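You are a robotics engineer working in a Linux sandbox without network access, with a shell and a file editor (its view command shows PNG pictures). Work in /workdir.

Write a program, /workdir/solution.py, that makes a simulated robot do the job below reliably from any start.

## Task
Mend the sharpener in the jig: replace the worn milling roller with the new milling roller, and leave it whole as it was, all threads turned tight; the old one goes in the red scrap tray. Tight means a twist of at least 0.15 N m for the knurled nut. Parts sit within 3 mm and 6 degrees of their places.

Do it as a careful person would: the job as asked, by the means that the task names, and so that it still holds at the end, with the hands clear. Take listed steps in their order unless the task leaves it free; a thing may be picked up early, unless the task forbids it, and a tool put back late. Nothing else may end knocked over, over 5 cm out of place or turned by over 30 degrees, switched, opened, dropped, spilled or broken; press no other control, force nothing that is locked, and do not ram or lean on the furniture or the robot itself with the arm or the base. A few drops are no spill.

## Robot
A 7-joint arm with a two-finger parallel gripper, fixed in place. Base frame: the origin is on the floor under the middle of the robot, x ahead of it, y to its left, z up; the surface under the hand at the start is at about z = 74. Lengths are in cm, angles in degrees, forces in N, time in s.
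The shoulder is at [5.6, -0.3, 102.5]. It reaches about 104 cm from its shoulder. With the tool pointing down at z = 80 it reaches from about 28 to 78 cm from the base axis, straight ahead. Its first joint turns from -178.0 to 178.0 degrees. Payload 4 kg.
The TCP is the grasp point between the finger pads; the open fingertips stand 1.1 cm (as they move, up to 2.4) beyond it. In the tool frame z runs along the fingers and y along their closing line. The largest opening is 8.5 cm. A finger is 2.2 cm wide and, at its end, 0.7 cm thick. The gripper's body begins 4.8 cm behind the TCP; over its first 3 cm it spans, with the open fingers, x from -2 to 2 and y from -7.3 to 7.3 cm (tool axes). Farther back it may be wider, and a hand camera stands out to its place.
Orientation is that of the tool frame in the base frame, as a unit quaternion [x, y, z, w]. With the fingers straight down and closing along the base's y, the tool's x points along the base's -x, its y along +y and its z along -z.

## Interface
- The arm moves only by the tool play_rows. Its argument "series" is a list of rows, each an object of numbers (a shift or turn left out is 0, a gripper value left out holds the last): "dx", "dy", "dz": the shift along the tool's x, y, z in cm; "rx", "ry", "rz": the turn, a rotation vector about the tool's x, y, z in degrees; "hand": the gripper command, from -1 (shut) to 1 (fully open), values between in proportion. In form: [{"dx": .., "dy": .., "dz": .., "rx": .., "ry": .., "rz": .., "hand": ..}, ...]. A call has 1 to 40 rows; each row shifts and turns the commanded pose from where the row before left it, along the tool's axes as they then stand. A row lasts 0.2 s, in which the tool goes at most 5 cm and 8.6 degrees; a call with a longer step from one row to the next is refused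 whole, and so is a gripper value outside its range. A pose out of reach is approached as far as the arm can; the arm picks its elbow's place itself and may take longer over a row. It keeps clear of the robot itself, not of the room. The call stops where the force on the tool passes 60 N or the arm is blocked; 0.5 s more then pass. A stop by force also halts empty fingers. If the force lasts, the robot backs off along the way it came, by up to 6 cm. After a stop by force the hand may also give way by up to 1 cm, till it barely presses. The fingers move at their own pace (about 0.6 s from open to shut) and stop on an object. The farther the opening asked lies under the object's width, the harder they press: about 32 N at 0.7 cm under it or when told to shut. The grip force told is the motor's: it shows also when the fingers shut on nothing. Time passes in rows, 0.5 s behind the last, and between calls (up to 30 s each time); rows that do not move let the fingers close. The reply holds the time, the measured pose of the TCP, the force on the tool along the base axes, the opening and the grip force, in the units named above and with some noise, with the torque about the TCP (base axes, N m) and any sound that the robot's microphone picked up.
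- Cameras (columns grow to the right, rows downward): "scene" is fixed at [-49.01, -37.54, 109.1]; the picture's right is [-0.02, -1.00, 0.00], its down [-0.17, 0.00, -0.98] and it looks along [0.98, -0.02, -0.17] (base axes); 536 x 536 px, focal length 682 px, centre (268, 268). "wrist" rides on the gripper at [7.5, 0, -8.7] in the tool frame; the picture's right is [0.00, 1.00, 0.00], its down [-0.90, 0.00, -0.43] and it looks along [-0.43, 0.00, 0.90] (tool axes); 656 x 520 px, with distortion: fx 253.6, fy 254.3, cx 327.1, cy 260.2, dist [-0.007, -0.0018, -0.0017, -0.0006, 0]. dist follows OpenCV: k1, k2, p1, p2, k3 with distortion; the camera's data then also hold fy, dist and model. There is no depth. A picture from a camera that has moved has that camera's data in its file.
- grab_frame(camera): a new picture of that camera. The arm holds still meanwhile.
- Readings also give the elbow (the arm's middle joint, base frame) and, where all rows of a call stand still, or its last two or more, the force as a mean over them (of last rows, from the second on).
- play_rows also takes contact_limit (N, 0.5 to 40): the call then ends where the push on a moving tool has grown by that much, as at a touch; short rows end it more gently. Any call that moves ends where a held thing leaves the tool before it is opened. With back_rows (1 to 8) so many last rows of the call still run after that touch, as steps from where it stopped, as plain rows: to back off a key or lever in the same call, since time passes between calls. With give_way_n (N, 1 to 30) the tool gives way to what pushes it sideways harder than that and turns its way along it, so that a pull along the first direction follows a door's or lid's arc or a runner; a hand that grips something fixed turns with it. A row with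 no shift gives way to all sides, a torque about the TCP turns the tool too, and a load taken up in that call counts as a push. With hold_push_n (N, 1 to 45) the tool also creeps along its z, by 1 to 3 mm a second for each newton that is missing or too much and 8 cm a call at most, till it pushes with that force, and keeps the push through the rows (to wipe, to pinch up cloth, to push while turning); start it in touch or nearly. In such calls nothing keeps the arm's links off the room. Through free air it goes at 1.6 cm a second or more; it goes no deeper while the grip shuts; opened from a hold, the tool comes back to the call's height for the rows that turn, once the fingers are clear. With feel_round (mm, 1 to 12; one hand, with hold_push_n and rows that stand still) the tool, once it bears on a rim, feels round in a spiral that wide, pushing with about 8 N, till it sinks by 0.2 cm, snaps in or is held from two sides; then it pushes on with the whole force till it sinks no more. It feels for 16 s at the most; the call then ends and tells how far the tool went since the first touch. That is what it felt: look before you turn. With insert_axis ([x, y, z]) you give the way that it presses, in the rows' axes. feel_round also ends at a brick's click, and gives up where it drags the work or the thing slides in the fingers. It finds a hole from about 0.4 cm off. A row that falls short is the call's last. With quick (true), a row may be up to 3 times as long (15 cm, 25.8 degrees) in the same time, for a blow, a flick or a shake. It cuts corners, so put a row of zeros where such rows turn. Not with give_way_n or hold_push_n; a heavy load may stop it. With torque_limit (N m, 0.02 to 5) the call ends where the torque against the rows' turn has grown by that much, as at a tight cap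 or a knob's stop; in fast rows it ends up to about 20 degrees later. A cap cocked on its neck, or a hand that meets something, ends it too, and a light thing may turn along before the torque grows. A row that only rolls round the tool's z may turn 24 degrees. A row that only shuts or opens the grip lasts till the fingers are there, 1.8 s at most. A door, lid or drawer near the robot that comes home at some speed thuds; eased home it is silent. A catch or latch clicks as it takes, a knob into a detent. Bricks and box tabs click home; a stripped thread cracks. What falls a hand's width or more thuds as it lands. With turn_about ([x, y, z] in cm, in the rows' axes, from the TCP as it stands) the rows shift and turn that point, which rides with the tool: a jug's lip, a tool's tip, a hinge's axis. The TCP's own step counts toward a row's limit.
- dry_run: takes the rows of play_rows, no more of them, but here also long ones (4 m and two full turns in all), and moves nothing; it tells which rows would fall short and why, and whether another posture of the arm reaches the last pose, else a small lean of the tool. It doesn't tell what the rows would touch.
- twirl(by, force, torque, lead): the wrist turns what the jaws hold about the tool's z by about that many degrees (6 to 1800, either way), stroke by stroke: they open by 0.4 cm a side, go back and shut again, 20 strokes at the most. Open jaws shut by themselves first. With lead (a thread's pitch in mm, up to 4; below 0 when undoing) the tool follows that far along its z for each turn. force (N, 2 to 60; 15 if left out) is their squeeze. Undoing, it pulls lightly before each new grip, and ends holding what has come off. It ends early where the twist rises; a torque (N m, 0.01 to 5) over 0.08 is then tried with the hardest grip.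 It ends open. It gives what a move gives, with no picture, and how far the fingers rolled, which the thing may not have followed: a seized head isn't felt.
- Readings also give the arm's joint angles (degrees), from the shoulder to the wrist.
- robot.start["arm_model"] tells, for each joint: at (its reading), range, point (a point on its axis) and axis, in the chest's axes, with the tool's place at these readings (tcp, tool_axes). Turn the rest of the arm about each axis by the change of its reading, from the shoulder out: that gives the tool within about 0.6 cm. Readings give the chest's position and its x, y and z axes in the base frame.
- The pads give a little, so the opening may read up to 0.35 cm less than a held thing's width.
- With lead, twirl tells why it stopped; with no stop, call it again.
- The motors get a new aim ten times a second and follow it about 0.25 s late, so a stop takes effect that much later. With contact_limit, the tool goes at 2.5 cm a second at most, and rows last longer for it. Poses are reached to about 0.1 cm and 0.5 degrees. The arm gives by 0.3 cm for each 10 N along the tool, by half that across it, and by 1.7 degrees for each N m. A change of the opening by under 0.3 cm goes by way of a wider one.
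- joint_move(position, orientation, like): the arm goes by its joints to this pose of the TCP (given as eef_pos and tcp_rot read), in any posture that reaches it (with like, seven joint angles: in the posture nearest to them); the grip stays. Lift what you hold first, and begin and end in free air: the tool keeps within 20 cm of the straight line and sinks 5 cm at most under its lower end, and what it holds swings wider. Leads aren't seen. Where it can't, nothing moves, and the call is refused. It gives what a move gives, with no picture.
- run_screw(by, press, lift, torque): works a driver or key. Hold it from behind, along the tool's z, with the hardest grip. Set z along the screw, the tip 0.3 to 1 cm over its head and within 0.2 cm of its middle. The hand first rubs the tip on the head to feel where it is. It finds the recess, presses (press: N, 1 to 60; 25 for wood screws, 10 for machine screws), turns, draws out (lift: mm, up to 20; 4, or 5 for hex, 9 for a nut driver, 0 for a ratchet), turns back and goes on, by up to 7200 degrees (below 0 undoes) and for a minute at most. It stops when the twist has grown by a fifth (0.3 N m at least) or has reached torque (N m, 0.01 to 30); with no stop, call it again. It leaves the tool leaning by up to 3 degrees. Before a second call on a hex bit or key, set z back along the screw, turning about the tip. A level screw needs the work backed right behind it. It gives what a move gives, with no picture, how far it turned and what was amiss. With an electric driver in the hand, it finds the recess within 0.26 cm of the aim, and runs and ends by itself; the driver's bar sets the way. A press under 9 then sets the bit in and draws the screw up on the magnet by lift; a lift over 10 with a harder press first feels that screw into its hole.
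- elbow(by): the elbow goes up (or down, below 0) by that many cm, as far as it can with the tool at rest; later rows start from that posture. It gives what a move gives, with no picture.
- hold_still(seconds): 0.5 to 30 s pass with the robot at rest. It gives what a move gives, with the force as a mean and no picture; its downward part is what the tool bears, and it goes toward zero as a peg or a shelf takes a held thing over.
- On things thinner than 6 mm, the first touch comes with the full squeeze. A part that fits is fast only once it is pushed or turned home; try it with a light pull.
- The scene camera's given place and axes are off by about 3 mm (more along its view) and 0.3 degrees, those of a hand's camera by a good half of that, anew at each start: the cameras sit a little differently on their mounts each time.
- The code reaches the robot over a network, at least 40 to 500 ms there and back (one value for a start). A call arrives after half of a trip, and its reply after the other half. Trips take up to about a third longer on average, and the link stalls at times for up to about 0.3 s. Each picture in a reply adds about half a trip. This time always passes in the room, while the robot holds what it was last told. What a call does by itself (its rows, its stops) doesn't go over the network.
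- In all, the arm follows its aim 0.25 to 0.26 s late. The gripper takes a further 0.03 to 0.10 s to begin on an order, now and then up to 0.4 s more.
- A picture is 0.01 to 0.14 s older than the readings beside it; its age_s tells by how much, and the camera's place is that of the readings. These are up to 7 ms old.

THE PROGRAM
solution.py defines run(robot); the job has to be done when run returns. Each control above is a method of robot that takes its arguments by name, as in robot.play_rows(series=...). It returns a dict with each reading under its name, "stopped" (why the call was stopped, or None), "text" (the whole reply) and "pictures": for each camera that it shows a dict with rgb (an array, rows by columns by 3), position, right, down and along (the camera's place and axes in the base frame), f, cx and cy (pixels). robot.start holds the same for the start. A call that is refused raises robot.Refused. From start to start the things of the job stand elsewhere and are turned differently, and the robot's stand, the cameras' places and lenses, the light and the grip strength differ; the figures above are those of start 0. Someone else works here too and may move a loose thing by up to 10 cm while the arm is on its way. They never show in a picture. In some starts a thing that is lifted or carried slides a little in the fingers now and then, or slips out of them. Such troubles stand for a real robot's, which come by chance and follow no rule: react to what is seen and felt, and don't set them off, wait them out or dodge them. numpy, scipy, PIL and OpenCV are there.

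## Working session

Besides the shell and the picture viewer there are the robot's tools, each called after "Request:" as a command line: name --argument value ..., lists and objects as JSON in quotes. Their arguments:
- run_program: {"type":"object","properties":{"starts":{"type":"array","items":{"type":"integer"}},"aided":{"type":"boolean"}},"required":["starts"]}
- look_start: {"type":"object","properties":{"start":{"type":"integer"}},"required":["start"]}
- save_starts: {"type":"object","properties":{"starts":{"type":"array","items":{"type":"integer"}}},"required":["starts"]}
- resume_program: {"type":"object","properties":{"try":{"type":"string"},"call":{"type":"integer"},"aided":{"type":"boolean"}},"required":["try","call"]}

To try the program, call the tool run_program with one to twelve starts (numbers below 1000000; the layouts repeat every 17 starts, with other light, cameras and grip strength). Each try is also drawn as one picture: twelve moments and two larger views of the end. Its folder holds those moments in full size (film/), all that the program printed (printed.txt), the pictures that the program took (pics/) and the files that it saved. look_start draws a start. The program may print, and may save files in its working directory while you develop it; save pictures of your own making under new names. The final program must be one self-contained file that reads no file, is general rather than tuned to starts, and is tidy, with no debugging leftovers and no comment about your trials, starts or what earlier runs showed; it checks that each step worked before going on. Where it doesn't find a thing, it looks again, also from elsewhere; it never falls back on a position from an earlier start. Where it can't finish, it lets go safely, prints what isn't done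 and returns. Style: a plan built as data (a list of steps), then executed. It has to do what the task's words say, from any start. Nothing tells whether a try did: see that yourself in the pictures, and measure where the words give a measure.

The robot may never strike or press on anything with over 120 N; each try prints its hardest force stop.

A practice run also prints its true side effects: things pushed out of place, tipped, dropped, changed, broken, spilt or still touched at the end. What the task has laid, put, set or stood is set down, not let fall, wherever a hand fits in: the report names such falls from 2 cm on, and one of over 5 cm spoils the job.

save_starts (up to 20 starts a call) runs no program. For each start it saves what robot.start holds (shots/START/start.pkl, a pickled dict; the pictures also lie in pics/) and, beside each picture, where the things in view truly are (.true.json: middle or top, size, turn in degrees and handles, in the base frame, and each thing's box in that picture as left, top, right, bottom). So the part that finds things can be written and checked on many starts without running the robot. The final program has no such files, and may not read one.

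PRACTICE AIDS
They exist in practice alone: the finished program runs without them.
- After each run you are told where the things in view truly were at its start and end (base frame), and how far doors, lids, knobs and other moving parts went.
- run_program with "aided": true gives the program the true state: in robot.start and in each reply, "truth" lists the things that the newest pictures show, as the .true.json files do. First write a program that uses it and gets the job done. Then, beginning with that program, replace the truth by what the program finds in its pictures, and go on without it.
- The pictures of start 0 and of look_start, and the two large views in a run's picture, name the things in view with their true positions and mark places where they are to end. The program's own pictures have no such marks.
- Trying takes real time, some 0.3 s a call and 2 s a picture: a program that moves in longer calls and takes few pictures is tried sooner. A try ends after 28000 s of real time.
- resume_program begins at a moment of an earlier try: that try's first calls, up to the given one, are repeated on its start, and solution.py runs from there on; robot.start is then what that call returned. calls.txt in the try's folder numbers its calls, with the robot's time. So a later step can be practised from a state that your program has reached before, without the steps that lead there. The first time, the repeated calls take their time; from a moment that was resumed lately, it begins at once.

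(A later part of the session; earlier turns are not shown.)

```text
truly, at the start (base frame, cm): new milling roller middle [11.3, -47.1, 78.3], turned -135.0 degrees; ring gear middle [32.5, -45.2, 85.3], turned -135.0 degrees; sharpener top middle [32.5, -45.2, 87.0], turned -135.0 degrees; knurled nut middle [35.4, -42.4, 88.3], turned -135.0 degrees; knurled nut middle [29.7, -48.1, 88.3], turned -135.0 degrees; worn milling roller middle [31.8, -44.5, 83.6], turned -135.0 degrees; red scrap tray top [22.6, -63.6, 74.4], turned -135.0 degrees; sharpener body middle [32.5, -45.2, 81.5], turned -135.0 degrees; roller holder middle [11.3, -47.1, 75.6], turned -135.0 degrees
truly, at the end (base frame, cm): new milling roller middle [11.4, -47.1, 78.3], turned -134.0 degrees; knurled nut middle [35.4, -42.4, 88.3], turned -135.0 degrees; worn milling roller middle [31.8, -44.5, 83.6], turned -135.0 degrees; red scrap tray top [22.6, -63.6, 74.4], turned -135.0 degrees; roller holder middle [11.3, -47.0, 75.6], turned -135.0 degrees; scrap tray middle [22.6, -63.6, 75.4], turned -135.0 degrees; sharpener body middle [32.5, -45.2, 81.5], turned -135.0 degrees; leaflet middle [56.1, -52.0, 87.3], turned -135.0 degrees
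 angles: [-80.0, 37.6, 5.8, 98.6, -4.9, 44.3, -122.0] stopped in row 30: the force on the tool changed by as much as was asked; the commanded pose now lies on the row's line, as far along as the tool got yaw 149.9 STOP:stopped in row 30: the force on the tool changed by as much as was asked; the commanded pose now lies on the row's line, as far along as the tool got
    err [-0.1   0.03  0.16] [-0.08  0.14  0.13]
41 play_rows {} | time_s: 80.1 eef_pos: [11.31, -47.14, 84.97] force: [-0.4, -0.8, 0.5] torque: [0.0, 0.03, 0.01] width: 1.36 grasp_force: 29.1 joint angles: [-79.4, 35.0, 6.5, 97.0, -4.9, 48.5, -122.1] yaw 149.9 
    err [ 0.01 -0.04 -0.03] [0. 0. 0.]
42 play_rows {} | time_s: 81.5 eef_pos: [11.31, -47.15, 95.95] force: [0.5, -0.4, -1.2] torque: [0.05, 0.02, 0.0] width: 1.36 grasp_force: 28.9 joint angles: [-79.2, 26.8, 6.8, 87.9, -3.2, 65.7, -123.5] yaw 149.9 
    err [ 0.01 -0.05 -0.05] [-0.08  0.14  0.  ]
43 play_rows {} | time_s: 84.2 eef_pos: [43.84, -33.76, 96.04] force: [0.4, -1.1, 0.0] torque: [-0.01, 0.0, 0.04] width: 1.36 grasp_force: 28.9 joint angles: [-47.4, 31.3, -9.0, 80.7, 4.9, 68.5, -122.1] yaw 200.0 
    err [0.026 0.126 0.04 ] [-0.11 -0.02 -0.04]
44 play_rows {} | time_s: 86.7 eef_pos: [11.3, -47.13, 95.95] force: [0.2, 0.3, -0.5] torque: [-0.03, 0.02, 0.0] width: 1.36 grasp_force: 28.6 joint angles: [-79.1, 26.7, 7.3, 88.1, -3.8, 65.6, -122.5] yaw 150.3 
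    err [ 0.   -0.03 -0.05] [-0.25 -0.05 -0.34]
45 play_rows {} | time_s: 88.1 eef_pos: [11.34, -47.24, 85.05] force: [-0.2, 0.5, -1.6] torque: [-0.04, 0.01, -0.05] width: 1.36 grasp_force: 28.4 joint angles: [-79.8, 34.9, 6.0, 97.0, -4.7, 48.4, -121.7] yaw 150.5 
    err [ 0.04 -0.14  0.05] [-0.11  0.03 -0.45]
46 look held wrist
      T new milling roller [11.4, -47.1, 81.1] -134.0 1 [78.2, 84.0]
[ 11.34 -47.24  85.05]
      T roller holder [11.3, -47.0, 75.6] -135.0 0 [74.0, 77.2]
47 play_rows {'contact_limit': 4} | time_s: 95.6 eef_pos: [11.34, -47.1, 82.17] force: [-0.1, 0.2, 0.4] torque: [0.0, -0.02, -0.01] width: 1.36 grasp_force: 29.3 joint angles: [-79.7, 37.6, 6.2, 98.7, -5.5, 44.1, -121.1] stopped in row 30: the force on the tool changed by as much as was asked; the commanded pose now lies on the row's line, as far along as the tool got yaw 150.5 STOP:stopped in row 30: the force on the tool changed by as much as was asked; the commanded pose now lies on the row's line, as far along as the tool got
    err [0.04 0.   0.17] [-0.11  0.03 -0.45]
real 122.10616827011108

start 4: the program ran to its end; ended at 94 s after 47 calls; force stops 0; side effects: sm roller is still touched; picture: runs/006_start4/film.png
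truly, at the start (base frame, cm): new milling roller middle [22.7, -56.8, 78.3], turned -100.0 degrees; ring gear middle [39.6, -52.3, 85.3], turned -135.0 degrees; sharpener top middle [39.6, -52.3, 87.0], turned -135.0 degrees; knurled nut middle [42.4, -49.5, 88.3], turned -135.0 degrees; knurled nut middle [36.8, -55.1, 88.3], turned -135.0 degrees; worn milling roller middle [38.8, -51.5, 83.6], turned -135.0 degrees; red scrap tray top [29.7, -70.7, 74.4], turned -135.0 degrees
truly, at the end (base frame, cm): new milling roller middle [22.7, -56.8, 78.3], turned -106.0 degrees; ring gear middle [39.6, -52.3, 85.3], turned -135.0 degrees; sharpener top middle [39.6, -52.3, 87.0], turned -135.0 degrees; knurled nut middle [42.4, -49.5, 88.3], turned -135.0 degrees; knurled nut middle [36.8, -55.1, 88.3], turned -135.0 degrees; worn milling roller middle [38.8, -51.5, 83.6], turned -135.0 degrees; red scrap tray top [29.7, -70.7, 74.4], turned -135.0 degrees; roller holder middle [22.7, -56.8, 75.6], turned -100.0 degrees; scrap tray middle [29.7, -70.7, 75.4], turned -135.0 degrees; sharpener body middle [39.6, -52.3, 81.5], turned -135.0 degrees; leaflet middle [61.5, -57.4, 87.3], turned -131.0 degrees
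 -0.09]
38 play_rows {} | time_s: 70.8 eef_pos: [22.67, -56.76, 85.09] force: [0.2, 0.0, -1.4] torque: [0.01, 0.01, 0.02] width: 1.36 grasp_force: 34.2 joint angles: [-73.9, 48.1, -0.2, 69.6, 0.2, 62.4, -136.2] yaw 150.2 
    err [-0.03  0.04  0.09] [ 0.   0.  -0.2]
39 look held wrist
      T new milling roller [22.6, -56.7, 81.2] -106.0 0 [78.3, 84.1]
[ 22.67 -56.76  85.09]
      T roller holder [22.8, -56.7, 75.6] -100.0 0 [74.0, 77.2]
40 play_rows {'contact_limit': 4} | time_s: 77.8 eef_pos: [22.72, -56.78, 82.17] force: [0.1, 0.2, 2.0] torque: [0.01, 0.02, 0.03] width: 1.36 grasp_force: 34.3 joint angles: [-73.6, 50.2, 0.2, 71.1, -0.2, 58.7, -136.0] yaw 150.1 
    err [0.02 0.02 0.17] [ 0.    0.   -0.09]
41 play_rows {} | time_s: 79.6 eef_pos: [22.69, -56.79, 85.08] force: [0.2, -0.6, -0.5] torque: [0.0, -0.01, 0.02] width: 1.36 grasp_force: 34.3 joint angles: [-74.1, 48.1, -0.8, 69.5, 0.6, 62.3, -136.5] yaw 150.1 
    err [-0.01  0.01  0.08] [ 0.    0.   -0.09]
42 play_rows {} | time_s: 81.0 eef_pos: [22.63, -56.76, 96.15] force: [0.6, -0.1, -1.3] torque: [0.04, -0.02, -0.02] width: 1.36 grasp_force: 33.8 joint angles: [-74.2, 42.4, -0.9, 59.4, 0.6, 78.1, -136.4] yaw 150.2 
    err [-0.07  0.04  0.15] [ 0.   0.  -0.2]
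43 play_rows {} | time_s: 83.4 eef_pos: [50.99, -40.98, 96.08] force: [0.6, 0.4, -0.4] torque: [0.04, -0.06, 0.02] width: 1.36 grasp_force: 34.1 joint angles: [-47.3, 45.8, -11.9, 54.1, 8.8, 80.8, -122.6] yaw 199.8 
    err [0.076 0.006 0.08 ] [0.09 0.13 0.19]
44 play_rows {} | time_s: 85.9 eef_pos: [22.74, -56.66, 96.07] force: [-0.2, 0.7, -0.5] torque: [-0.01, 0.0, 0.0] width: 1.36 grasp_force: 34.1 joint angles: [-73.8, 42.5, -0.2, 59.5, 0.0, 78.2, -136.2] yaw 150.2 
    err [0.04 0.14 0.07] [-0.22  0.06 -0.2 ]
45 play_rows {} | time_s: 87.2 eef_pos: [22.81, -56.78, 85.08] force: [0.7, 0.5, -0.1] torque: [-0.03, 0.02, -0.05] width: 1.36 grasp_force: 34.2 joint angles: [-73.7, 48.1, -0.2, 69.5, 0.2, 62.3, -136.8] yaw 149.7 
    err [0.11 0.02 0.08] [ 0.11 -0.03  0.27]
46 look held wrist
      T new milling roller [22.7, -56.7, 81.2] -106.0 0 [78.3, 84.1]
[ 22.81 -56.78  85.08]
      T roller holder [22.7, -56.7, 75.6] -100.0 0 [74.0, 77.2]
47 play_rows {'contact_limit': 4} | time_s: 94.2 eef_pos: [22.73, -56.83, 82.18] force: [0.0, 0.4, 2.6] torque: [0.0, 0.03, 0.02] width: 1.36 grasp_force: 34.5 joint angles: [-73.5, 50.2, 0.3, 71.1, -0.2, 58.6, -136.5] yaw 149.7 
    err [ 0.03 -0.03  0.18] [ 0.22 -0.06  0.27]
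real 116.4842758178711

start 5: the program ran to its end; ended at 103 s after 47 calls; force stops 0; side effects: sm roller is still touched; picture: runs/006_start5/film.png
truly, at the start (base frame, cm): new milling roller middle [27.7, -49.2, 78.3], turned -126.0 degrees; ring gear middle [43.1, -41.7, 85.3], turned -135.0 degrees; sharpener top middle [43.1, -41.7, 87.0], turned -135.0 degrees; knurled nut middle [46.0, -38.9, 88.3], turned -135.0 degrees; knurled nut middle [40.3, -44.5, 88.3], turned -135.0 degrees; worn milling roller middle [42.4, -40.9, 83.6], turned -135.0 degrees; red scrap tray top [33.2, -60.1, 74.4], turned -135.0 degrees; sharpener body middle [43.1, -41.7, 81.5], turned -135.0 degrees
truly, at the end (base frame, cm): new milling roller middle [27.6, -49.2, 78.3], turned -129.0 degrees; ring gear middle [43.1, -41.7, 85.3], turned -135.0 degrees; sharpener top middle [43.1, -41.7, 87.0], turned -135.0 degrees; knurled nut middle [46.0, -38.9, 88.3], turned -135.0 degrees; knurled nut middle [40.3, -44.6, 88.3], turned -135.0 degrees; worn milling roller middle [42.4, -41.0, 83.6], turned -135.0 degrees; red scrap tray top [33.2, -60.1, 74.4], turned -135.0 degrees; roller holder middle [27.6, -49.2, 75.6], turned -126.0 degrees; scrap tray middle [33.2, -60.1, 75.4], turned -135.0 degrees; sharpener body middle [43.1, -41.7, 81.5], turned -135.0 degrees; leaflet middle [70.3, -59.0, 87.3], turned -122.0 degrees
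 roller [27.6, -49.4, 81.1] -129.0 0 [78.2, 84.0]
[ 27.7  -49.41  84.99]
      T roller holder [27.6, -49.2, 75.6] -126.0 0 [74.0, 77.2]
40 play_rows {'contact_limit': 4} | time_s: 85.0 eef_pos: [27.71, -49.19, 82.2] force: [0.8, -0.1, 1.0] torque: [0.08, 0.04, 0.05] width: 1.36 grasp_force: 22.3 joint angles: [-61.0, 43.9, 9.0, 85.0, -7.9, 51.6, -137.5] yaw 150.1 
    err [0.01 0.01 0.2 ] [ 0.11 -0.03 -0.09]
41 play_rows {} | time_s: 87.0 eef_pos: [27.78, -49.29, 85.16] force: [1.7, -0.1, -0.5] torque: [0.01, -0.03, 0.03] width: 1.36 grasp_force: 22.3 joint angles: [-60.6, 41.6, 9.8, 83.3, -7.8, 55.7, -137.6] yaw 150.1 
    err [ 0.08 -0.09  0.16] [ 0.08 -0.14 -0.09]
42 play_rows {} | time_s: 88.5 eef_pos: [27.8, -49.13, 96.32] force: [-0.5, 0.2, -0.8] torque: [0.04, 0.0, 0.01] width: 1.36 grasp_force: 22.0 joint angles: [-60.8, 34.5, 9.6, 74.1, -5.7, 71.8, -139.4] yaw 150.1 
    err [0.1  0.07 0.32] [ 0.08 -0.14 -0.09]
43 play_rows {} | time_s: 91.1 eef_pos: [54.32, -30.48, 96.05] force: [-0.1, -0.3, -1.5] torque: [0.02, 0.01, -0.02] width: 1.36 grasp_force: 23.0 joint angles: [-34.3, 39.6, -4.1, 65.2, 3.1, 75.4, -130.0] yaw 199.7 
    err [-0.094 -0.094  0.05 ] [0.19 0.27 0.3 ]
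44 play_rows {} | time_s: 93.8 eef_pos: [27.75, -49.18, 96.1] force: [1.3, -0.3, -0.6] torque: [-0.01, 0.0, 0.01] width: 1.36 grasp_force: 22.8 joint angles: [-60.1, 34.8, 11.1, 74.1, -6.6, 71.8, -138.8] yaw 149.9 
    err [0.05 0.02 0.1 ] [0.03 0.11 0.13]
45 play_rows {} | time_s: 95.2 eef_pos: [27.77, -49.25, 85.3] force: [0.1, -0.3, 0.7] torque: [0.01, -0.02, -0.01] width: 1.36 grasp_force: 22.6 joint angles: [-60.8, 41.5, 9.3, 83.1, -7.3, 55.9, -138.1] yaw 150.0 
    err [ 0.07 -0.05  0.3 ] [ 0.11 -0.03  0.02]
46 look held wrist
      T new milling roller [27.7, -49.2, 81.4] -129.0 0 [78.5, 84.3]
[ 27.77 -49.25  85.3 ]
      T roller holder [27.6, -49.2, 75.6] -126.0 0 [74.0, 77.2]
47 play_rows {'contact_limit': 4} | time_s: 102.8 eef_pos: [27.72, -49.29, 82.2] force: [-0.4, -0.4, 0.5] torque: [-0.01, 0.03, 0.01] width: 1.36 grasp_force: 22.2 joint angles: [-60.8, 44.1, 9.4, 84.7, -8.1, 51.9, -137.4] stopped in row 30: the force on the tool changed by as much as was asked; the commanded pose now lies on the row's line, as far along as the tool got yaw 150.0 STOP:stopped in row 30: the force on the tool changed by as much as was asked; the commanded pose now lies on the row's line, as far along as the tool got
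    err [ 0.02 -0.09  0.2 ] [0.14 0.08 0.02]
real 120.241366147995

start 6: the program ran to its end; ended at 92 s after 47 calls; force stops 0; side effects: sm roller is still touched; picture: runs/006_start6/film.png
truly, at the start (base frame, cm): new milling roller middle [32.2, -56.9, 78.3], turned -170.0 degrees; ring gear middle [50.2, -48.8, 85.3], turned -135.0 degrees; sharpener top middle [50.2, -48.8, 87.0], turned -135.0 degrees; knurled nut middle [53.0, -46.0, 88.3], turned -135.0 degrees; knurled nut middle [47.4, -51.6, 88.3], turned -135.0 degrees; worn milling roller middle [49.4, -48.0, 83.6], turned -135.0 degrees; red scrap tray top [40.3, -67.2, 74.4], turned -135.0 degrees
truly, at the end (base frame, cm): new milling roller middle [32.2, -56.9, 78.3], turned -170.0 degrees; ring gear middle [50.2, -48.8, 85.3], turned -135.0 degrees; sharpener top middle [50.2, -48.8, 87.0], turned -135.0 degrees; knurled nut middle [53.0, -46.0, 88.3], turned -135.0 degrees; knurled nut middle [47.4, -51.6, 88.3], turned -135.0 degrees; worn milling roller middle [49.4, -48.0, 83.6], turned -135.0 degrees; red scrap tray top [40.3, -67.2, 74.4], turned -135.0 degrees; roller holder middle [32.2, -56.9, 75.6], turned -170.0 degrees; scrap tray middle [40.3, -67.2, 75.4], turned -135.0 degrees; sharpener body middle [50.2, -48.8, 81.5], turned -135.0 degrees; leaflet middle [70.1, -77.1, 87.3], turned -141.0 degrees
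e_s: 69.3 eef_pos: [32.32, -57.13, 84.79] force: [-0.2, 1.0, -0.6] torque: [0.03, -0.02, 0.03] width: 1.39 grasp_force: 33.2 joint angles: [-62.5, 53.4, 6.8, 58.8, -5.9, 68.2, -141.2] yaw 150.1 
    err [ 0.12 -0.23 -0.21] [ 0.    0.   -0.09]
39 look held wrist
      T new milling roller [32.3, -57.2, 80.9] -170.0 1 [78.0, 83.8]
[ 32.32 -57.13  84.79]
      T roller holder [32.1, -57.0, 75.6] -170.0 0 [74.0, 77.2]
40 play_rows {'contact_limit': 4} | time_s: 76.1 eef_pos: [32.23, -56.95, 82.18] force: [-0.6, 0.5, 3.3] torque: [0.05, -0.01, 0.02] width: 1.39 grasp_force: 33.7 joint angles: [-63.0, 54.8, 5.5, 60.9, -5.0, 64.6, -141.6] yaw 150.1 
    err [ 0.03 -0.05  0.18] [-0.11  0.03 -0.09]
41 play_rows {} | time_s: 77.9 eef_pos: [32.22, -56.95, 84.96] force: [-0.1, 0.2, 0.2] torque: [-0.04, 0.02, 0.0] width: 1.39 grasp_force: 33.4 joint angles: [-62.8, 52.9, 6.0, 59.4, -5.2, 67.9, -141.5] yaw 150.1 
    err [ 0.02 -0.05 -0.04] [ 0.    0.   -0.09]
42 play_rows {} | time_s: 79.1 eef_pos: [32.03, -56.94, 96.01] force: [-0.5, -0.3, -1.3] torque: [0.02, 0.01, -0.01] width: 1.39 grasp_force: 34.1 joint angles: [-63.4, 48.1, 5.8, 48.5, -4.3, 83.6, -142.2] yaw 150.0 
    err [-0.17 -0.04  0.01] [0.   0.   0.02]
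43 play_rows {} | time_s: 81.5 eef_pos: [61.61, -37.29, 95.83] force: [0.3, -0.7, -0.4] torque: [-0.02, -0.03, -0.04] width: 1.39 grasp_force: 33.7 joint angles: [-34.5, 57.6, -2.4, 29.2, 2.1, 93.1, -126.7] yaw 200.0 
    err [ 0.096  0.196 -0.17 ] [ 0.11  0.02 -0.04]
44 play_rows {} | time_s: 83.9 eef_pos: [32.02, -57.09, 95.99] force: [-0.2, -1.0, -1.2] torque: [-0.02, 0.09, 0.0] width: 1.39 grasp_force: 33.1 joint angles: [-63.7, 48.3, 5.5, 48.1, -4.3, 83.7, -142.4] yaw 149.9 
    err [-0.18 -0.19 -0.01] [-0.14 -0.08  0.13]
45 play_rows {} | time_s: 85.0 eef_pos: [32.03, -56.93, 84.94] force: [0.0, 0.7, -0.2] torque: [0.02, 0.01, 0.0] width: 1.39 grasp_force: 33.8 joint angles: [-62.7, 52.6, 6.5, 60.1, -5.6, 67.3, -141.3] yaw 149.9 
    err [-0.17 -0.03 -0.06] [ 0.19 -0.17  0.13]
46 look held wrist
      T new milling roller [32.0, -56.9, 81.0] -170.0 1 [78.1, 83.9]
[ 32.03 -56.93  84.94]
      T roller holder [32.2, -57.0, 75.6] -170.0 0 [74.0, 77.2]
47 play_rows {'contact_limit': 4} | time_s: 91.8 eef_pos: [32.17, -56.89, 82.18] force: [-0.2, -0.2, 3.6] torque: [-0.05, -0.07, -0.03] width: 1.39 grasp_force: 33.9 joint angles: [-63.2, 54.3, 5.1, 61.8, -4.7, 63.7, -141.9] yaw 149.9 
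    err [-0.03  0.01  0.18] [ 0.05 -0.25  0.13]
real 116.72018933296204

start 7: the program ran to its end; ended at 40 s after 24 calls; force stops 0; side effects: none; picture: runs/006_start7/film.png
truly, at the start (base frame, cm): new milling roller middle [31.2, -59.5, 78.3], turned -104.0 degrees; ring gear middle [50.2, -48.8, 85.3], turned -135.0 degrees; sharpener top middle [50.2, -48.8, 87.0], turned -135.0 degrees; knurled nut middle [53.0, -46.0, 88.3], turned -135.0 degrees; knurled nut middle [47.4, -51.6, 88.3], turned -135.0 degrees; worn milling roller middle [49.4, -48.0, 83.6], turned -135.0 degrees; red scrap tray top [40.3, -67.2, 74.4], turned -135.0 degrees; sharpener body middle [50.2, -48.8, 81.5], turned -135.0 degrees; roller holder middle [31.2, -59.5, 75.6], turned -104.0 degrees
truly, at the end (base frame, cm): new milling roller middle [30.9, -58.9, 79.3], turned -106.0 degrees; ring gear middle [50.2, -48.8, 85.3], turned -135.0 degrees; sharpener top middle [50.2, -48.8, 87.0], turned -135.0 degrees; knurled nut middle [53.0, -46.0, 88.3], turned -135.0 degrees; knurled nut middle [47.4, -51.6, 88.3], turned -135.0 degrees; worn milling roller middle [49.4, -48.0, 83.6], turned -135.0 degrees; red scrap tray top [40.3, -67.2, 74.4], turned -135.0 degrees; sharpener body middle [50.2, -48.8, 81.5], turned -135.0 degrees; roller holder middle [31.3, -59.5, 75.6], turned -104.0 degrees; scrap tray middle [40.3, -67.2, 75.4], turned -135.0 degrees; leaflet middle [66.7, -74.2, 87.3], turned -142.0 degrees
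es: [-62.3, 52.7, 14.6, 41.8, -11.7, 86.7, -62.7] yaw 225.3 
    err [ 0.19 -0.02 -0.17] [-0.17 -0.19 -0.28]
13 play_rows {} | time_s: 22.7 eef_pos: [31.09, -59.51, 86.89] force: [0.4, 0.4, -0.4] torque: [-0.01, 0.0, -0.01] width: 4.96 grasp_force: 0.1 joint angles: [-62.5, 54.8, 12.4, 52.0, -10.6, 74.0, -62.2] yaw 225.0 
    err [-0.11 -0.01 -0.11] [ 0.11  0.04 -0.03]
14 look new wrist
15 play_rows {} | time_s: 26.5 eef_pos: [31.23, -59.54, 85.93] force: [-0.5, -0.2, -0.7] torque: [0.01, -0.02, 0.03] width: 4.02 grasp_force: 0.0 joint angles: [-56.4, 56.8, 28.5, 53.0, -24.5, 75.0, -130.5] yaw 150.0 
    err [ 0.03 -0.04 -0.07] [-0.03 -0.11  0.02]
16 look new wrist
17 play_rows {'contact_limit': 5} | time_s: 29.7 eef_pos: [31.26, -59.55, 82.21] force: [0.7, 0.7, 0.9] torque: [0.04, 0.03, 0.01] width: 4.02 grasp_force: 0.0 joint angles: [-56.3, 59.1, 27.9, 55.3, -25.4, 70.6, -129.6] yaw 150.0 
    err [ 0.06 -0.05  0.03] [-0.06 -0.22  0.02]
18 play_rows {} | time_s: 31.3 eef_pos: [31.26, -59.53, 82.16] force: [0.3, 0.2, 0.9] mean force: [0.17, -0.02, 0.27] torque: [0.0, 0.01, -0.02] width: 1.36 grasp_force: 33.4 joint angles: [-56.2, 59.1, 27.9, 55.5, -25.4, 70.4, -129.6] yaw 150.0 
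19 look held wrist
      T new milling roller [31.2, -59.5, 78.3] -104.0 0 [75.4, 81.2]
20 play_rows {} | time_s: 34.1 eef_pos: [31.14, -59.57, 85.07] force: [0.4, 0.8, -0.8] torque: [0.02, -0.02, 0.01] width: 1.36 grasp_force: 33.1 joint angles: [-56.4, 57.3, 28.5, 53.7, -24.8, 73.8, -130.0] yaw 150.0 
    err [-0.06 -0.07  0.07] [-0.06 -0.22  0.02]
21 play_rows {} | time_s: 36.4 eef_pos: [31.18, -59.41, 95.99] force: [1.1, -0.1, 0.4] torque: [0.0, 0.01, -0.02] width: 0.44 grasp_force: 0.0 joint angles: [-57.7, 52.9, 29.8, 41.9, -23.5, 89.1, -132.9] stopped in row 3: the held thing left the tool; the commanded pose is now the measured one yaw 150.0 STOP:stopped in row 3: the held thing left the tool; the commanded pose is now the measured one
    err [-0.02  0.09 -0.01] [-0.06 -0.22  0.02]
22 look held wrist
      T new milling roller [30.9, -58.9, 79.3] -107.0 17 [76.2, 82.3]
[ 31.18 -59.41  95.99]
23 play_rows {} | time_s: 39.5 eef_pos: [48.02, -46.64, 105.94] force: [-0.6, 0.1, -0.2] torque: [-0.01, -0.05, 0.02] width: 8.53 grasp_force: 0.1 joint angles: [-41.0, 50.6, 31.9, 27.4, -25.0, 105.2, -164.4] yaw 140.1 
    err [-0.059  0.039 -0.06 ] [ 0.    0.   -0.12]
24 look survey wrist
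      T new milling roller [30.9, -58.9, 79.3] -106.0 17 [76.2, 82.3]
real 51.33912682533264

start 8: the program ran to its end; ended at 92 s after 47 calls; force stops 0; side effects: sm roller is still touched; picture: runs/006_start8/film.png
truly, at the start (base frame, cm): new milling roller middle [17.6, -52.5, 78.3], turned -133.0 degrees; ring gear middle [36.1, -55.9, 85.3], turned -135.0 degrees; sharpener top middle [36.1, -55.9, 87.0], turned -135.0 degrees; knurled nut middle [38.9, -53.0, 88.3], turned -135.0 degrees; knurled nut middle [33.2, -58.7, 88.3], turned -135.0 degrees; worn milling roller middle [35.3, -55.1, 83.6], turned -135.0 degrees; red scrap tray top [26.2, -74.2, 74.4], turned -135.0 degrees; roller holder middle [17.6, -52.5, 75.6], turned -133.0 degrees
truly, at the end (base frame, cm): new milling roller middle [17.8, -52.6, 78.3], turned -133.0 degrees; ring gear middle [36.1, -55.9, 85.3], turned -135.0 degrees; sharpener top middle [36.1, -55.9, 87.0], turned -135.0 degrees; knurled nut middle [38.9, -53.0, 88.3], turned -135.0 degrees; knurled nut middle [33.2, -58.7, 88.3], turned -135.0 degrees; worn milling roller middle [35.3, -55.1, 83.6], turned -135.0 degrees; red scrap tray top [26.2, -74.2, 74.4], turned -135.0 degrees; roller holder middle [17.7, -52.6, 75.6], turned -133.0 degrees; sharpener body middle [36.1, -55.9, 81.5], turned -135.0 degrees; scrap tray middle [26.2, -74.2, 75.4], turned -135.0 degrees
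4, 45.1, 23.0, 85.4, -20.1, 53.4, -116.6] stopped in row 30: the force on the tool changed by as much as was asked; the commanded pose now lies on the row's line, as far along as the tool got yaw 150.1 STOP:stopped in row 30: the force on the tool changed by as much as was asked; the commanded pose now lies on the row's line, as far along as the tool got
    err [-0.01 -0.05  0.19] [ 0.22 -0.06 -0.09]
41 play_rows {} | time_s: 77.7 eef_pos: [17.66, -52.46, 85.07] force: [1.1, 0.1, -0.2] torque: [0.0, 0.03, 0.0] width: 1.38 grasp_force: 26.6 joint angles: [-63.7, 42.8, 24.1, 84.1, -19.2, 57.1, -117.4] yaw 150.1 
    err [0.06 0.04 0.07] [0. 0. 0.]
42 play_rows {} | time_s: 78.9 eef_pos: [17.54, -52.57, 96.06] force: [0.4, 0.7, -0.2] torque: [0.0, -0.01, 0.03] width: 1.38 grasp_force: 27.2 joint angles: [-62.5, 36.1, 27.4, 74.6, -16.4, 73.0, -119.8] yaw 150.1 
    err [-0.06 -0.07  0.06] [-0.11  0.03  0.  ]
43 play_rows {} | time_s: 81.2 eef_pos: [47.34, -44.8, 95.87] force: [0.7, -0.5, -0.4] torque: [0.03, -0.02, 0.01] width: 1.38 grasp_force: 26.7 joint angles: [-41.5, 45.6, 14.5, 54.3, -10.5, 81.3, -106.8] yaw 199.9 
    err [-0.074 -0.214 -0.13 ] [-0.21 -0.15  0.08]
44 play_rows {} | time_s: 83.5 eef_pos: [17.7, -52.33, 96.12] force: [0.7, 0.4, -0.8] torque: [-0.05, 0.01, -0.02] width: 1.38 grasp_force: 26.9 joint angles: [-63.0, 35.8, 26.2, 74.7, -15.6, 73.2, -120.7] yaw 149.9 
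    err [0.1  0.17 0.12] [-0.08  0.14  0.13]
45 play_rows {} | time_s: 84.9 eef_pos: [17.75, -52.69, 85.03] force: [-0.9, -0.1, -1.0] torque: [0.01, 0.01, 0.01] width: 1.38 grasp_force: 26.6 joint angles: [-63.5, 43.3, 24.7, 83.2, -19.8, 57.9, -117.2] yaw 149.7 
    err [ 0.15 -0.19  0.03] [-0.08  0.14  0.27]
46 look held wrist
      T new milling roller [17.8, -52.7, 81.1] -133.0 1 [78.2, 84.0]
[ 17.75 -52.69  85.03]
      T roller holder [17.6, -52.6, 75.6] -133.0 0 [74.0, 77.2]
47 play_rows {'contact_limit': 4} | time_s: 92.1 eef_pos: [17.7, -52.51, 82.21] force: [0.8, 0.3, -0.2] torque: [-0.01, -0.01, 0.0] width: 1.38 grasp_force: 26.7 joint angles: [-63.7, 45.5, 24.2, 85.0, -21.1, 54.2, -116.1] stopped in row 30: the force on the tool changed by as much as was asked; the commanded pose now lies on the row's line, as far along as the tool got yaw 149.9 STOP:stopped in row 30: the force on the tool changed by as much as was asked; the commanded pose now lies on the row's line, as far along as the tool got
    err [ 0.1  -0.01  0.21] [-0.22  0.06  0.13]
real 114.40153765678406

start 9: the program ran to its end; ended at 88 s after 47 calls; force stops 0; side effects: sm roller is still touched; picture: runs/006_start9/film.png
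truly, at the start (base frame, cm): new milling roller middle [22.4, -53.0, 78.3], turned -112.0 degrees; ring gear middle [39.6, -52.3, 85.3], turned -135.0 degrees; sharpener top middle [39.6, -52.3, 87.0], turned -135.0 degrees; knurled nut middle [42.4, -49.5, 88.3], turned -135.0 degrees; knurled nut middle [36.8, -55.2, 88.3], turned -135.0 degrees; worn milling roller middle [38.8, -51.5, 83.6], turned -135.0 degrees; red scrap tray top [29.7, -70.7, 74.4], turned -135.0 degrees; roller holder middle [22.4, -53.0, 75.6], turned -112.0 degrees
truly, at the end (base frame, cm): new milling roller middle [22.3, -53.0, 78.3], turned -112.0 degrees; ring gear middle [39.6, -52.3, 85.3], turned -135.0 degrees; sharpener top middle [39.6, -52.3, 87.0], turned -135.0 degrees; worn milling roller middle [38.8, -51.5, 83.6], turned -135.0 degrees; roller holder middle [22.3, -53.0, 75.6], turned -112.0 degrees; sharpener body middle [39.6, -52.3, 81.5], turned -135.0 degrees; scrap tray middle [29.7, -70.7, 75.4], turned -135.0 degrees; leaflet middle [58.3, -74.9, 87.3], turned -144.0 degrees
.0, 45.8, 3.5, 80.5, -2.9, 53.8, -134.8] stopped in row 30: the force on the tool changed by as much as was asked; the commanded pose now lies on the row's line, as far along as the tool got yaw 150.0 STOP:stopped in row 30: the force on the tool changed by as much as was asked; the commanded pose now lies on the row's line, as far along as the tool got
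    err [-0.06 -0.07  0.23] [0.03 0.11 0.02]
41 play_rows {} | time_s: 74.2 eef_pos: [22.39, -52.94, 85.03] force: [0.4, -0.6, -0.4] torque: [0.0, -0.01, 0.03] width: 1.35 grasp_force: 30.7 joint angles: [-70.5, 43.5, 4.1, 79.3, -3.0, 57.3, -134.8] yaw 150.1 
    err [-0.01  0.06  0.03] [ 0.14  0.08 -0.11]
42 play_rows {} | time_s: 75.4 eef_pos: [22.35, -52.91, 96.0] force: [-0.5, -0.1, -1.4] torque: [-0.04, 0.01, 0.0] width: 1.35 grasp_force: 30.2 joint angles: [-70.6, 37.0, 4.2, 69.9, -2.4, 73.4, -135.3] yaw 150.0 
    err [-0.05  0.09  0.  ] [0.06 0.22 0.  ]
43 play_rows {} | time_s: 77.7 eef_pos: [50.99, -41.03, 95.97] force: [0.7, 0.0, -1.5] torque: [0.06, -0.03, 0.01] width: 1.35 grasp_force: 30.7 joint angles: [-45.9, 45.8, -8.4, 53.8, 6.3, 80.9, -121.0] yaw 199.9 
    err [ 0.076 -0.044 -0.03 ] [-0.04  0.23  0.08]
44 play_rows {} | time_s: 79.9 eef_pos: [22.39, -52.84, 95.85] force: [0.3, 0.3, -1.1] torque: [0.0, 0.05, 0.01] width: 1.35 grasp_force: 30.9 joint angles: [-69.8, 37.1, 5.6, 70.0, -3.4, 73.3, -134.7] yaw 150.0 
    err [-0.01  0.16 -0.15] [-0.16  0.28  0.02]
45 play_rows {} | time_s: 81.1 eef_pos: [22.22, -52.73, 84.95] force: [0.4, 0.6, -0.1] torque: [-0.03, -0.03, -0.01] width: 1.35 grasp_force: 31.3 joint angles: [-70.6, 43.2, 4.6, 80.1, -3.9, 56.8, -133.9] yaw 150.0 
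    err [-0.18  0.27 -0.05] [-0.06 -0.22  0.02]
46 look held wrist
      T new milling roller [22.2, -52.7, 81.0] -112.0 1 [78.1, 83.9]
[ 22.22 -52.73  84.95]
      T roller holder [22.3, -53.0, 75.6] -112.0 0 [74.0, 77.2]
47 play_rows {'contact_limit': 4} | time_s: 88.1 eef_pos: [22.33, -52.99, 82.24] force: [-0.6, -0.4, 0.6] torque: [0.0, 0.01, -0.03] width: 1.35 grasp_force: 30.8 joint angles: [-71.0, 45.7, 3.7, 80.7, -3.5, 53.7, -134.2] stopped in row 30: the force on the tool changed by as much as was asked; the commanded pose now lies on the row's line, as far along as the tool got yaw 150.0 STOP:stopped in row 30: the force on the tool changed by as much as was asked; the commanded pose now lies on the row's line, as far along as the tool got
    err [-0.07  0.01  0.24] [-0.14 -0.08  0.02]
real 113.84957218170166

start 10: the program ran to its end; ended at 89 s after 47 calls; force stops 0; side effects: sm roller is still touched; picture: runs/006_start10/film.png
truly, at the start (base frame, cm): new milling roller middle [29.0, -43.1, 78.3], turned -112.0 degrees; ring gear middle [43.1, -48.8, 85.3], turned -135.0 degrees; sharpener top middle [43.1, -48.8, 87.0], turned -135.0 degrees; knurled nut middle [46.0, -46.0, 88.3], turned -135.0 degrees; knurled nut middle [40.3, -51.6, 88.3], turned -135.0 degrees; worn milling roller middle [42.4, -48.0, 83.6], turned -135.0 degrees; red scrap tray top [33.2, -67.2, 74.4], turned -135.0 degrees; sharpener body middle [43.1, -48.8, 81.5], turned -135.0 degrees; roller holder middle [29.0, -43.1, 75.6], turned -112.0 degrees
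truly, at the end (base frame, cm): new milling roller middle [28.9, -43.2, 78.3], turned -110.0 degrees; ring gear middle [43.1, -48.8, 85.3], turned -135.0 degrees; sharpener top middle [43.1, -48.8, 87.0], turned -135.0 degrees; knurled nut middle [46.0, -46.0, 88.3], turned -135.0 degrees; knurled nut middle [40.3, -51.6, 88.3], turned -135.0 degrees; worn milling roller middle [42.4, -48.0, 83.6], turned -135.0 degrees; red scrap tray top [33.2, -67.2, 74.4], turned -135.0 degrees; roller holder middle [28.9, -43.1, 75.6], turned -112.0 degrees; sharpener body middle [43.1, -48.8, 81.5], turned -135.0 degrees; scrap tray middle [33.2, -67.2, 75.4], turned -135.0 degrees; leaflet middle [59.4, -75.3, 87.3], turned -133.0 degrees
44.0, 40.9, 28.9, 96.4, -24.9, 49.4, -126.4] stopped in row 28: the force on the tool changed by as much as was asked; the commanded pose now lies on the row's line, as far along as the tool got yaw 150.1 STOP:stopped in row 28: the force on the tool changed by as much as was asked; the commanded pose now lies on the row's line, as far along as the tool got
    err [-0.06  0.09  0.37] [-0.22  0.06 -0.09]
41 play_rows {} | time_s: 74.7 eef_pos: [29.14, -43.2, 85.12] force: [-0.1, 0.4, 0.5] torque: [0.0, 0.01, 0.0] width: 1.34 grasp_force: 21.0 joint angles: [-43.0, 38.8, 30.4, 94.4, -23.4, 53.4, -127.8] yaw 150.1 
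    err [ 0.14 -0.1   0.12] [0. 0. 0.]
42 play_rows {} | time_s: 76.0 eef_pos: [29.17, -43.09, 96.16] force: [0.1, 0.1, -0.5] torque: [0.01, -0.04, 0.02] width: 1.34 grasp_force: 20.6 joint angles: [-40.3, 30.9, 34.8, 85.6, -18.4, 69.5, -132.1] yaw 150.1 
    err [0.17 0.01 0.16] [0. 0. 0.]
43 play_rows {} | time_s: 78.1 eef_pos: [54.22, -37.61, 95.95] force: [-0.3, -1.0, -0.6] torque: [0.06, -0.03, 0.01] width: 1.34 grasp_force: 20.8 joint angles: [-29.8, 46.3, 19.9, 53.6, -14.2, 82.2, -114.3] yaw 199.8 
    err [-0.194 -0.124 -0.05 ] [-0.04  0.23  0.19]
44 play_rows {} | time_s: 80.2 eef_pos: [28.87, -42.97, 96.15] force: [0.4, 0.3, -0.6] torque: [-0.01, 0.06, 0.01] width: 1.34 grasp_force: 21.0 joint angles: [-40.7, 30.2, 34.1, 86.4, -17.8, 68.7, -132.6] yaw 149.8 
    err [-0.13  0.13  0.15] [-0.06 -0.22  0.16]
45 play_rows {} | time_s: 81.5 eef_pos: [28.83, -43.25, 84.94] force: [1.0, -0.7, 0.2] torque: [-0.03, -0.03, 0.03] width: 1.34 grasp_force: 20.7 joint angles: [-42.8, 38.8, 31.1, 95.0, -23.9, 52.8, -127.2] yaw 149.9 
    err [-0.17 -0.15 -0.06] [ 0.08 -0.14  0.13]
46 look held wrist
      T new milling roller [28.8, -43.2, 80.9] -110.0 0 [78.0, 83.8]
[ 28.83 -43.25  84.94]
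      T roller holder [28.9, -43.0, 75.6] -112.0 0 [74.0, 77.2]
47 play_rows {'contact_limit': 4} | time_s: 88.6 eef_pos: [29.04, -43.24, 82.36] force: [0.8, -1.1, -0.4] torque: [0.03, -0.02, 0.0] width: 1.34 grasp_force: 20.6 joint angles: [-43.3, 41.2, 30.0, 96.2, -25.7, 49.4, -126.0] stopped in row 30: the force on the tool changed by as much as was asked; the commanded pose now lies on the row's line, as far along as the tool got yaw 149.9 STOP:stopped in row 30: the force on the tool changed by as much as was asked; the commanded pose now lies on the row's line, as far along as the tool got
    err [ 0.04 -0.14  0.36] [ 0.08 -0.14  0.13]
real 112.23709011077881

start 11: the program ran to its end; ended at 88 s after 47 calls; force stops 0; side effects: sm roller is still touched; picture: runs/006_start11/film.png
truly, at the start (base frame, cm): new milling roller middle [25.2, -47.2, 78.3], turned -106.0 degrees; ring gear middle [39.6, -45.3, 85.3], turned -135.0 degrees; sharpener top middle [39.6, -45.3, 87.0], turned -135.0 degrees; knurled nut middle [42.4, -42.4, 88.3], turned -135.0 degrees; knurled nut middle [36.8, -48.1, 88.3], turned -135.0 degrees; worn milling roller middle [38.8, -44.5, 83.6], turned -135.0 degrees; red scrap tray top [29.7, -63.6, 74.4], turned -135.0 degrees; sharpener body middle [39.6, -45.3, 81.5], turned -135.0 degrees; roller holder middle [25.2, -47.2, 75.6], turned -106.0 degrees
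truly, at the end (base frame, cm): new milling roller middle [25.3, -47.4, 78.3], turned -107.0 degrees; ring gear middle [39.6, -45.3, 85.3], turned -135.0 degrees; sharpener top middle [39.6, -45.3, 87.0], turned -135.0 degrees; knurled nut middle [42.4, -42.4, 88.3], turned -135.0 degrees; roller holder middle [25.3, -47.4, 75.6], turned -106.0 degrees; sharpener body middle [39.6, -45.3, 81.5], turned -135.0 degrees; scrap tray middle [29.7, -63.6, 75.4], turned -135.0 degrees; leaflet middle [65.4, -57.2, 87.3], turned -143.0 degrees
 41.1, 9.9, 91.3, -8.8, 48.3, -134.6] stopped in row 30: the force on the tool changed by as much as was asked; the commanded pose now lies on the row's line, as far along as the tool got yaw 150.1 STOP:stopped in row 30: the force on the tool changed by as much as was asked; the commanded pose now lies on the row's line, as far along as the tool got
    err [-0.03 -0.07  0.22] [-0.03 -0.11 -0.09]
41 play_rows {} | time_s: 73.9 eef_pos: [25.3, -47.24, 84.92] force: [0.2, 0.8, -1.5] torque: [0.01, 0.01, 0.0] width: 1.35 grasp_force: 31.0 joint angles: [-61.4, 38.8, 10.7, 89.8, -8.5, 52.2, -134.9] yaw 150.1 
    err [ 0.1  -0.04 -0.08] [ 0.03  0.11 -0.  ]
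42 play_rows {} | time_s: 75.0 eef_pos: [25.45, -47.03, 96.03] force: [0.1, 0.2, 0.3] torque: [-0.03, -0.01, -0.01] width: 1.35 grasp_force: 30.7 joint angles: [-60.5, 31.0, 11.9, 80.9, -6.6, 68.7, -136.8] yaw 150.1 
    err [0.25 0.17 0.03] [ 0.03  0.11 -0.  ]
43 play_rows {} | time_s: 77.2 eef_pos: [51.0, -34.15, 95.95] force: [-0.8, 0.0, -0.1] torque: [0.06, -0.04, 0.02] width: 1.35 grasp_force: 31.0 joint angles: [-37.9, 38.6, -1.0, 67.0, 0.6, 74.4, -123.4] yaw 199.6 
    err [ 0.086 -0.164 -0.05 ] [-0.11 -0.02  0.42]
44 play_rows {} | time_s: 79.4 eef_pos: [25.23, -47.35, 95.82] force: [0.4, 0.2, -1.2] torque: [-0.05, 0.06, 0.01] width: 1.35 grasp_force: 31.2 joint angles: [-60.8, 31.5, 12.1, 80.5, -6.8, 68.9, -136.9] yaw 149.5 
    err [ 0.03 -0.15 -0.18] [-0.22  0.06  0.49]
45 play_rows {} | time_s: 80.8 eef_pos: [25.14, -47.47, 85.05] force: [0.1, 1.7, -0.4] torque: [-0.03, -0.01, 0.02] width: 1.35 grasp_force: 30.7 joint angles: [-61.6, 38.9, 10.6, 89.2, -8.3, 52.8, -135.5] yaw 149.5 
    err [-0.06 -0.27  0.05] [-0.08  0.14  0.49]
46 look held wrist
      T new milling roller [25.3, -47.6, 81.2] -107.0 1 [78.3, 84.1]
[ 25.14 -47.47  85.05]
      T roller holder [25.3, -47.4, 75.6] -106.0 0 [74.0, 77.2]
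47 play_rows {'contact_limit': 4} | time_s: 87.8 eef_pos: [25.19, -47.26, 82.21] force: [0.2, 0.1, 1.0] torque: [0.0, -0.01, 0.0] width: 1.35 grasp_force: 30.7 joint angles: [-61.5, 41.2, 10.7, 91.1, -9.3, 48.7, -134.7] stopped in row 30: the force on the tool changed by as much as was asked; the commanded pose now lies on the row's line, as far along as the tool got yaw 149.6 STOP:stopped in row 30: the force on the tool changed by as much as was asked; the commanded pose now lies on the row's line, as far along as the tool got
    err [-0.01 -0.06  0.21] [-0.08  0.14  0.38]
real 118.5576057434082
```

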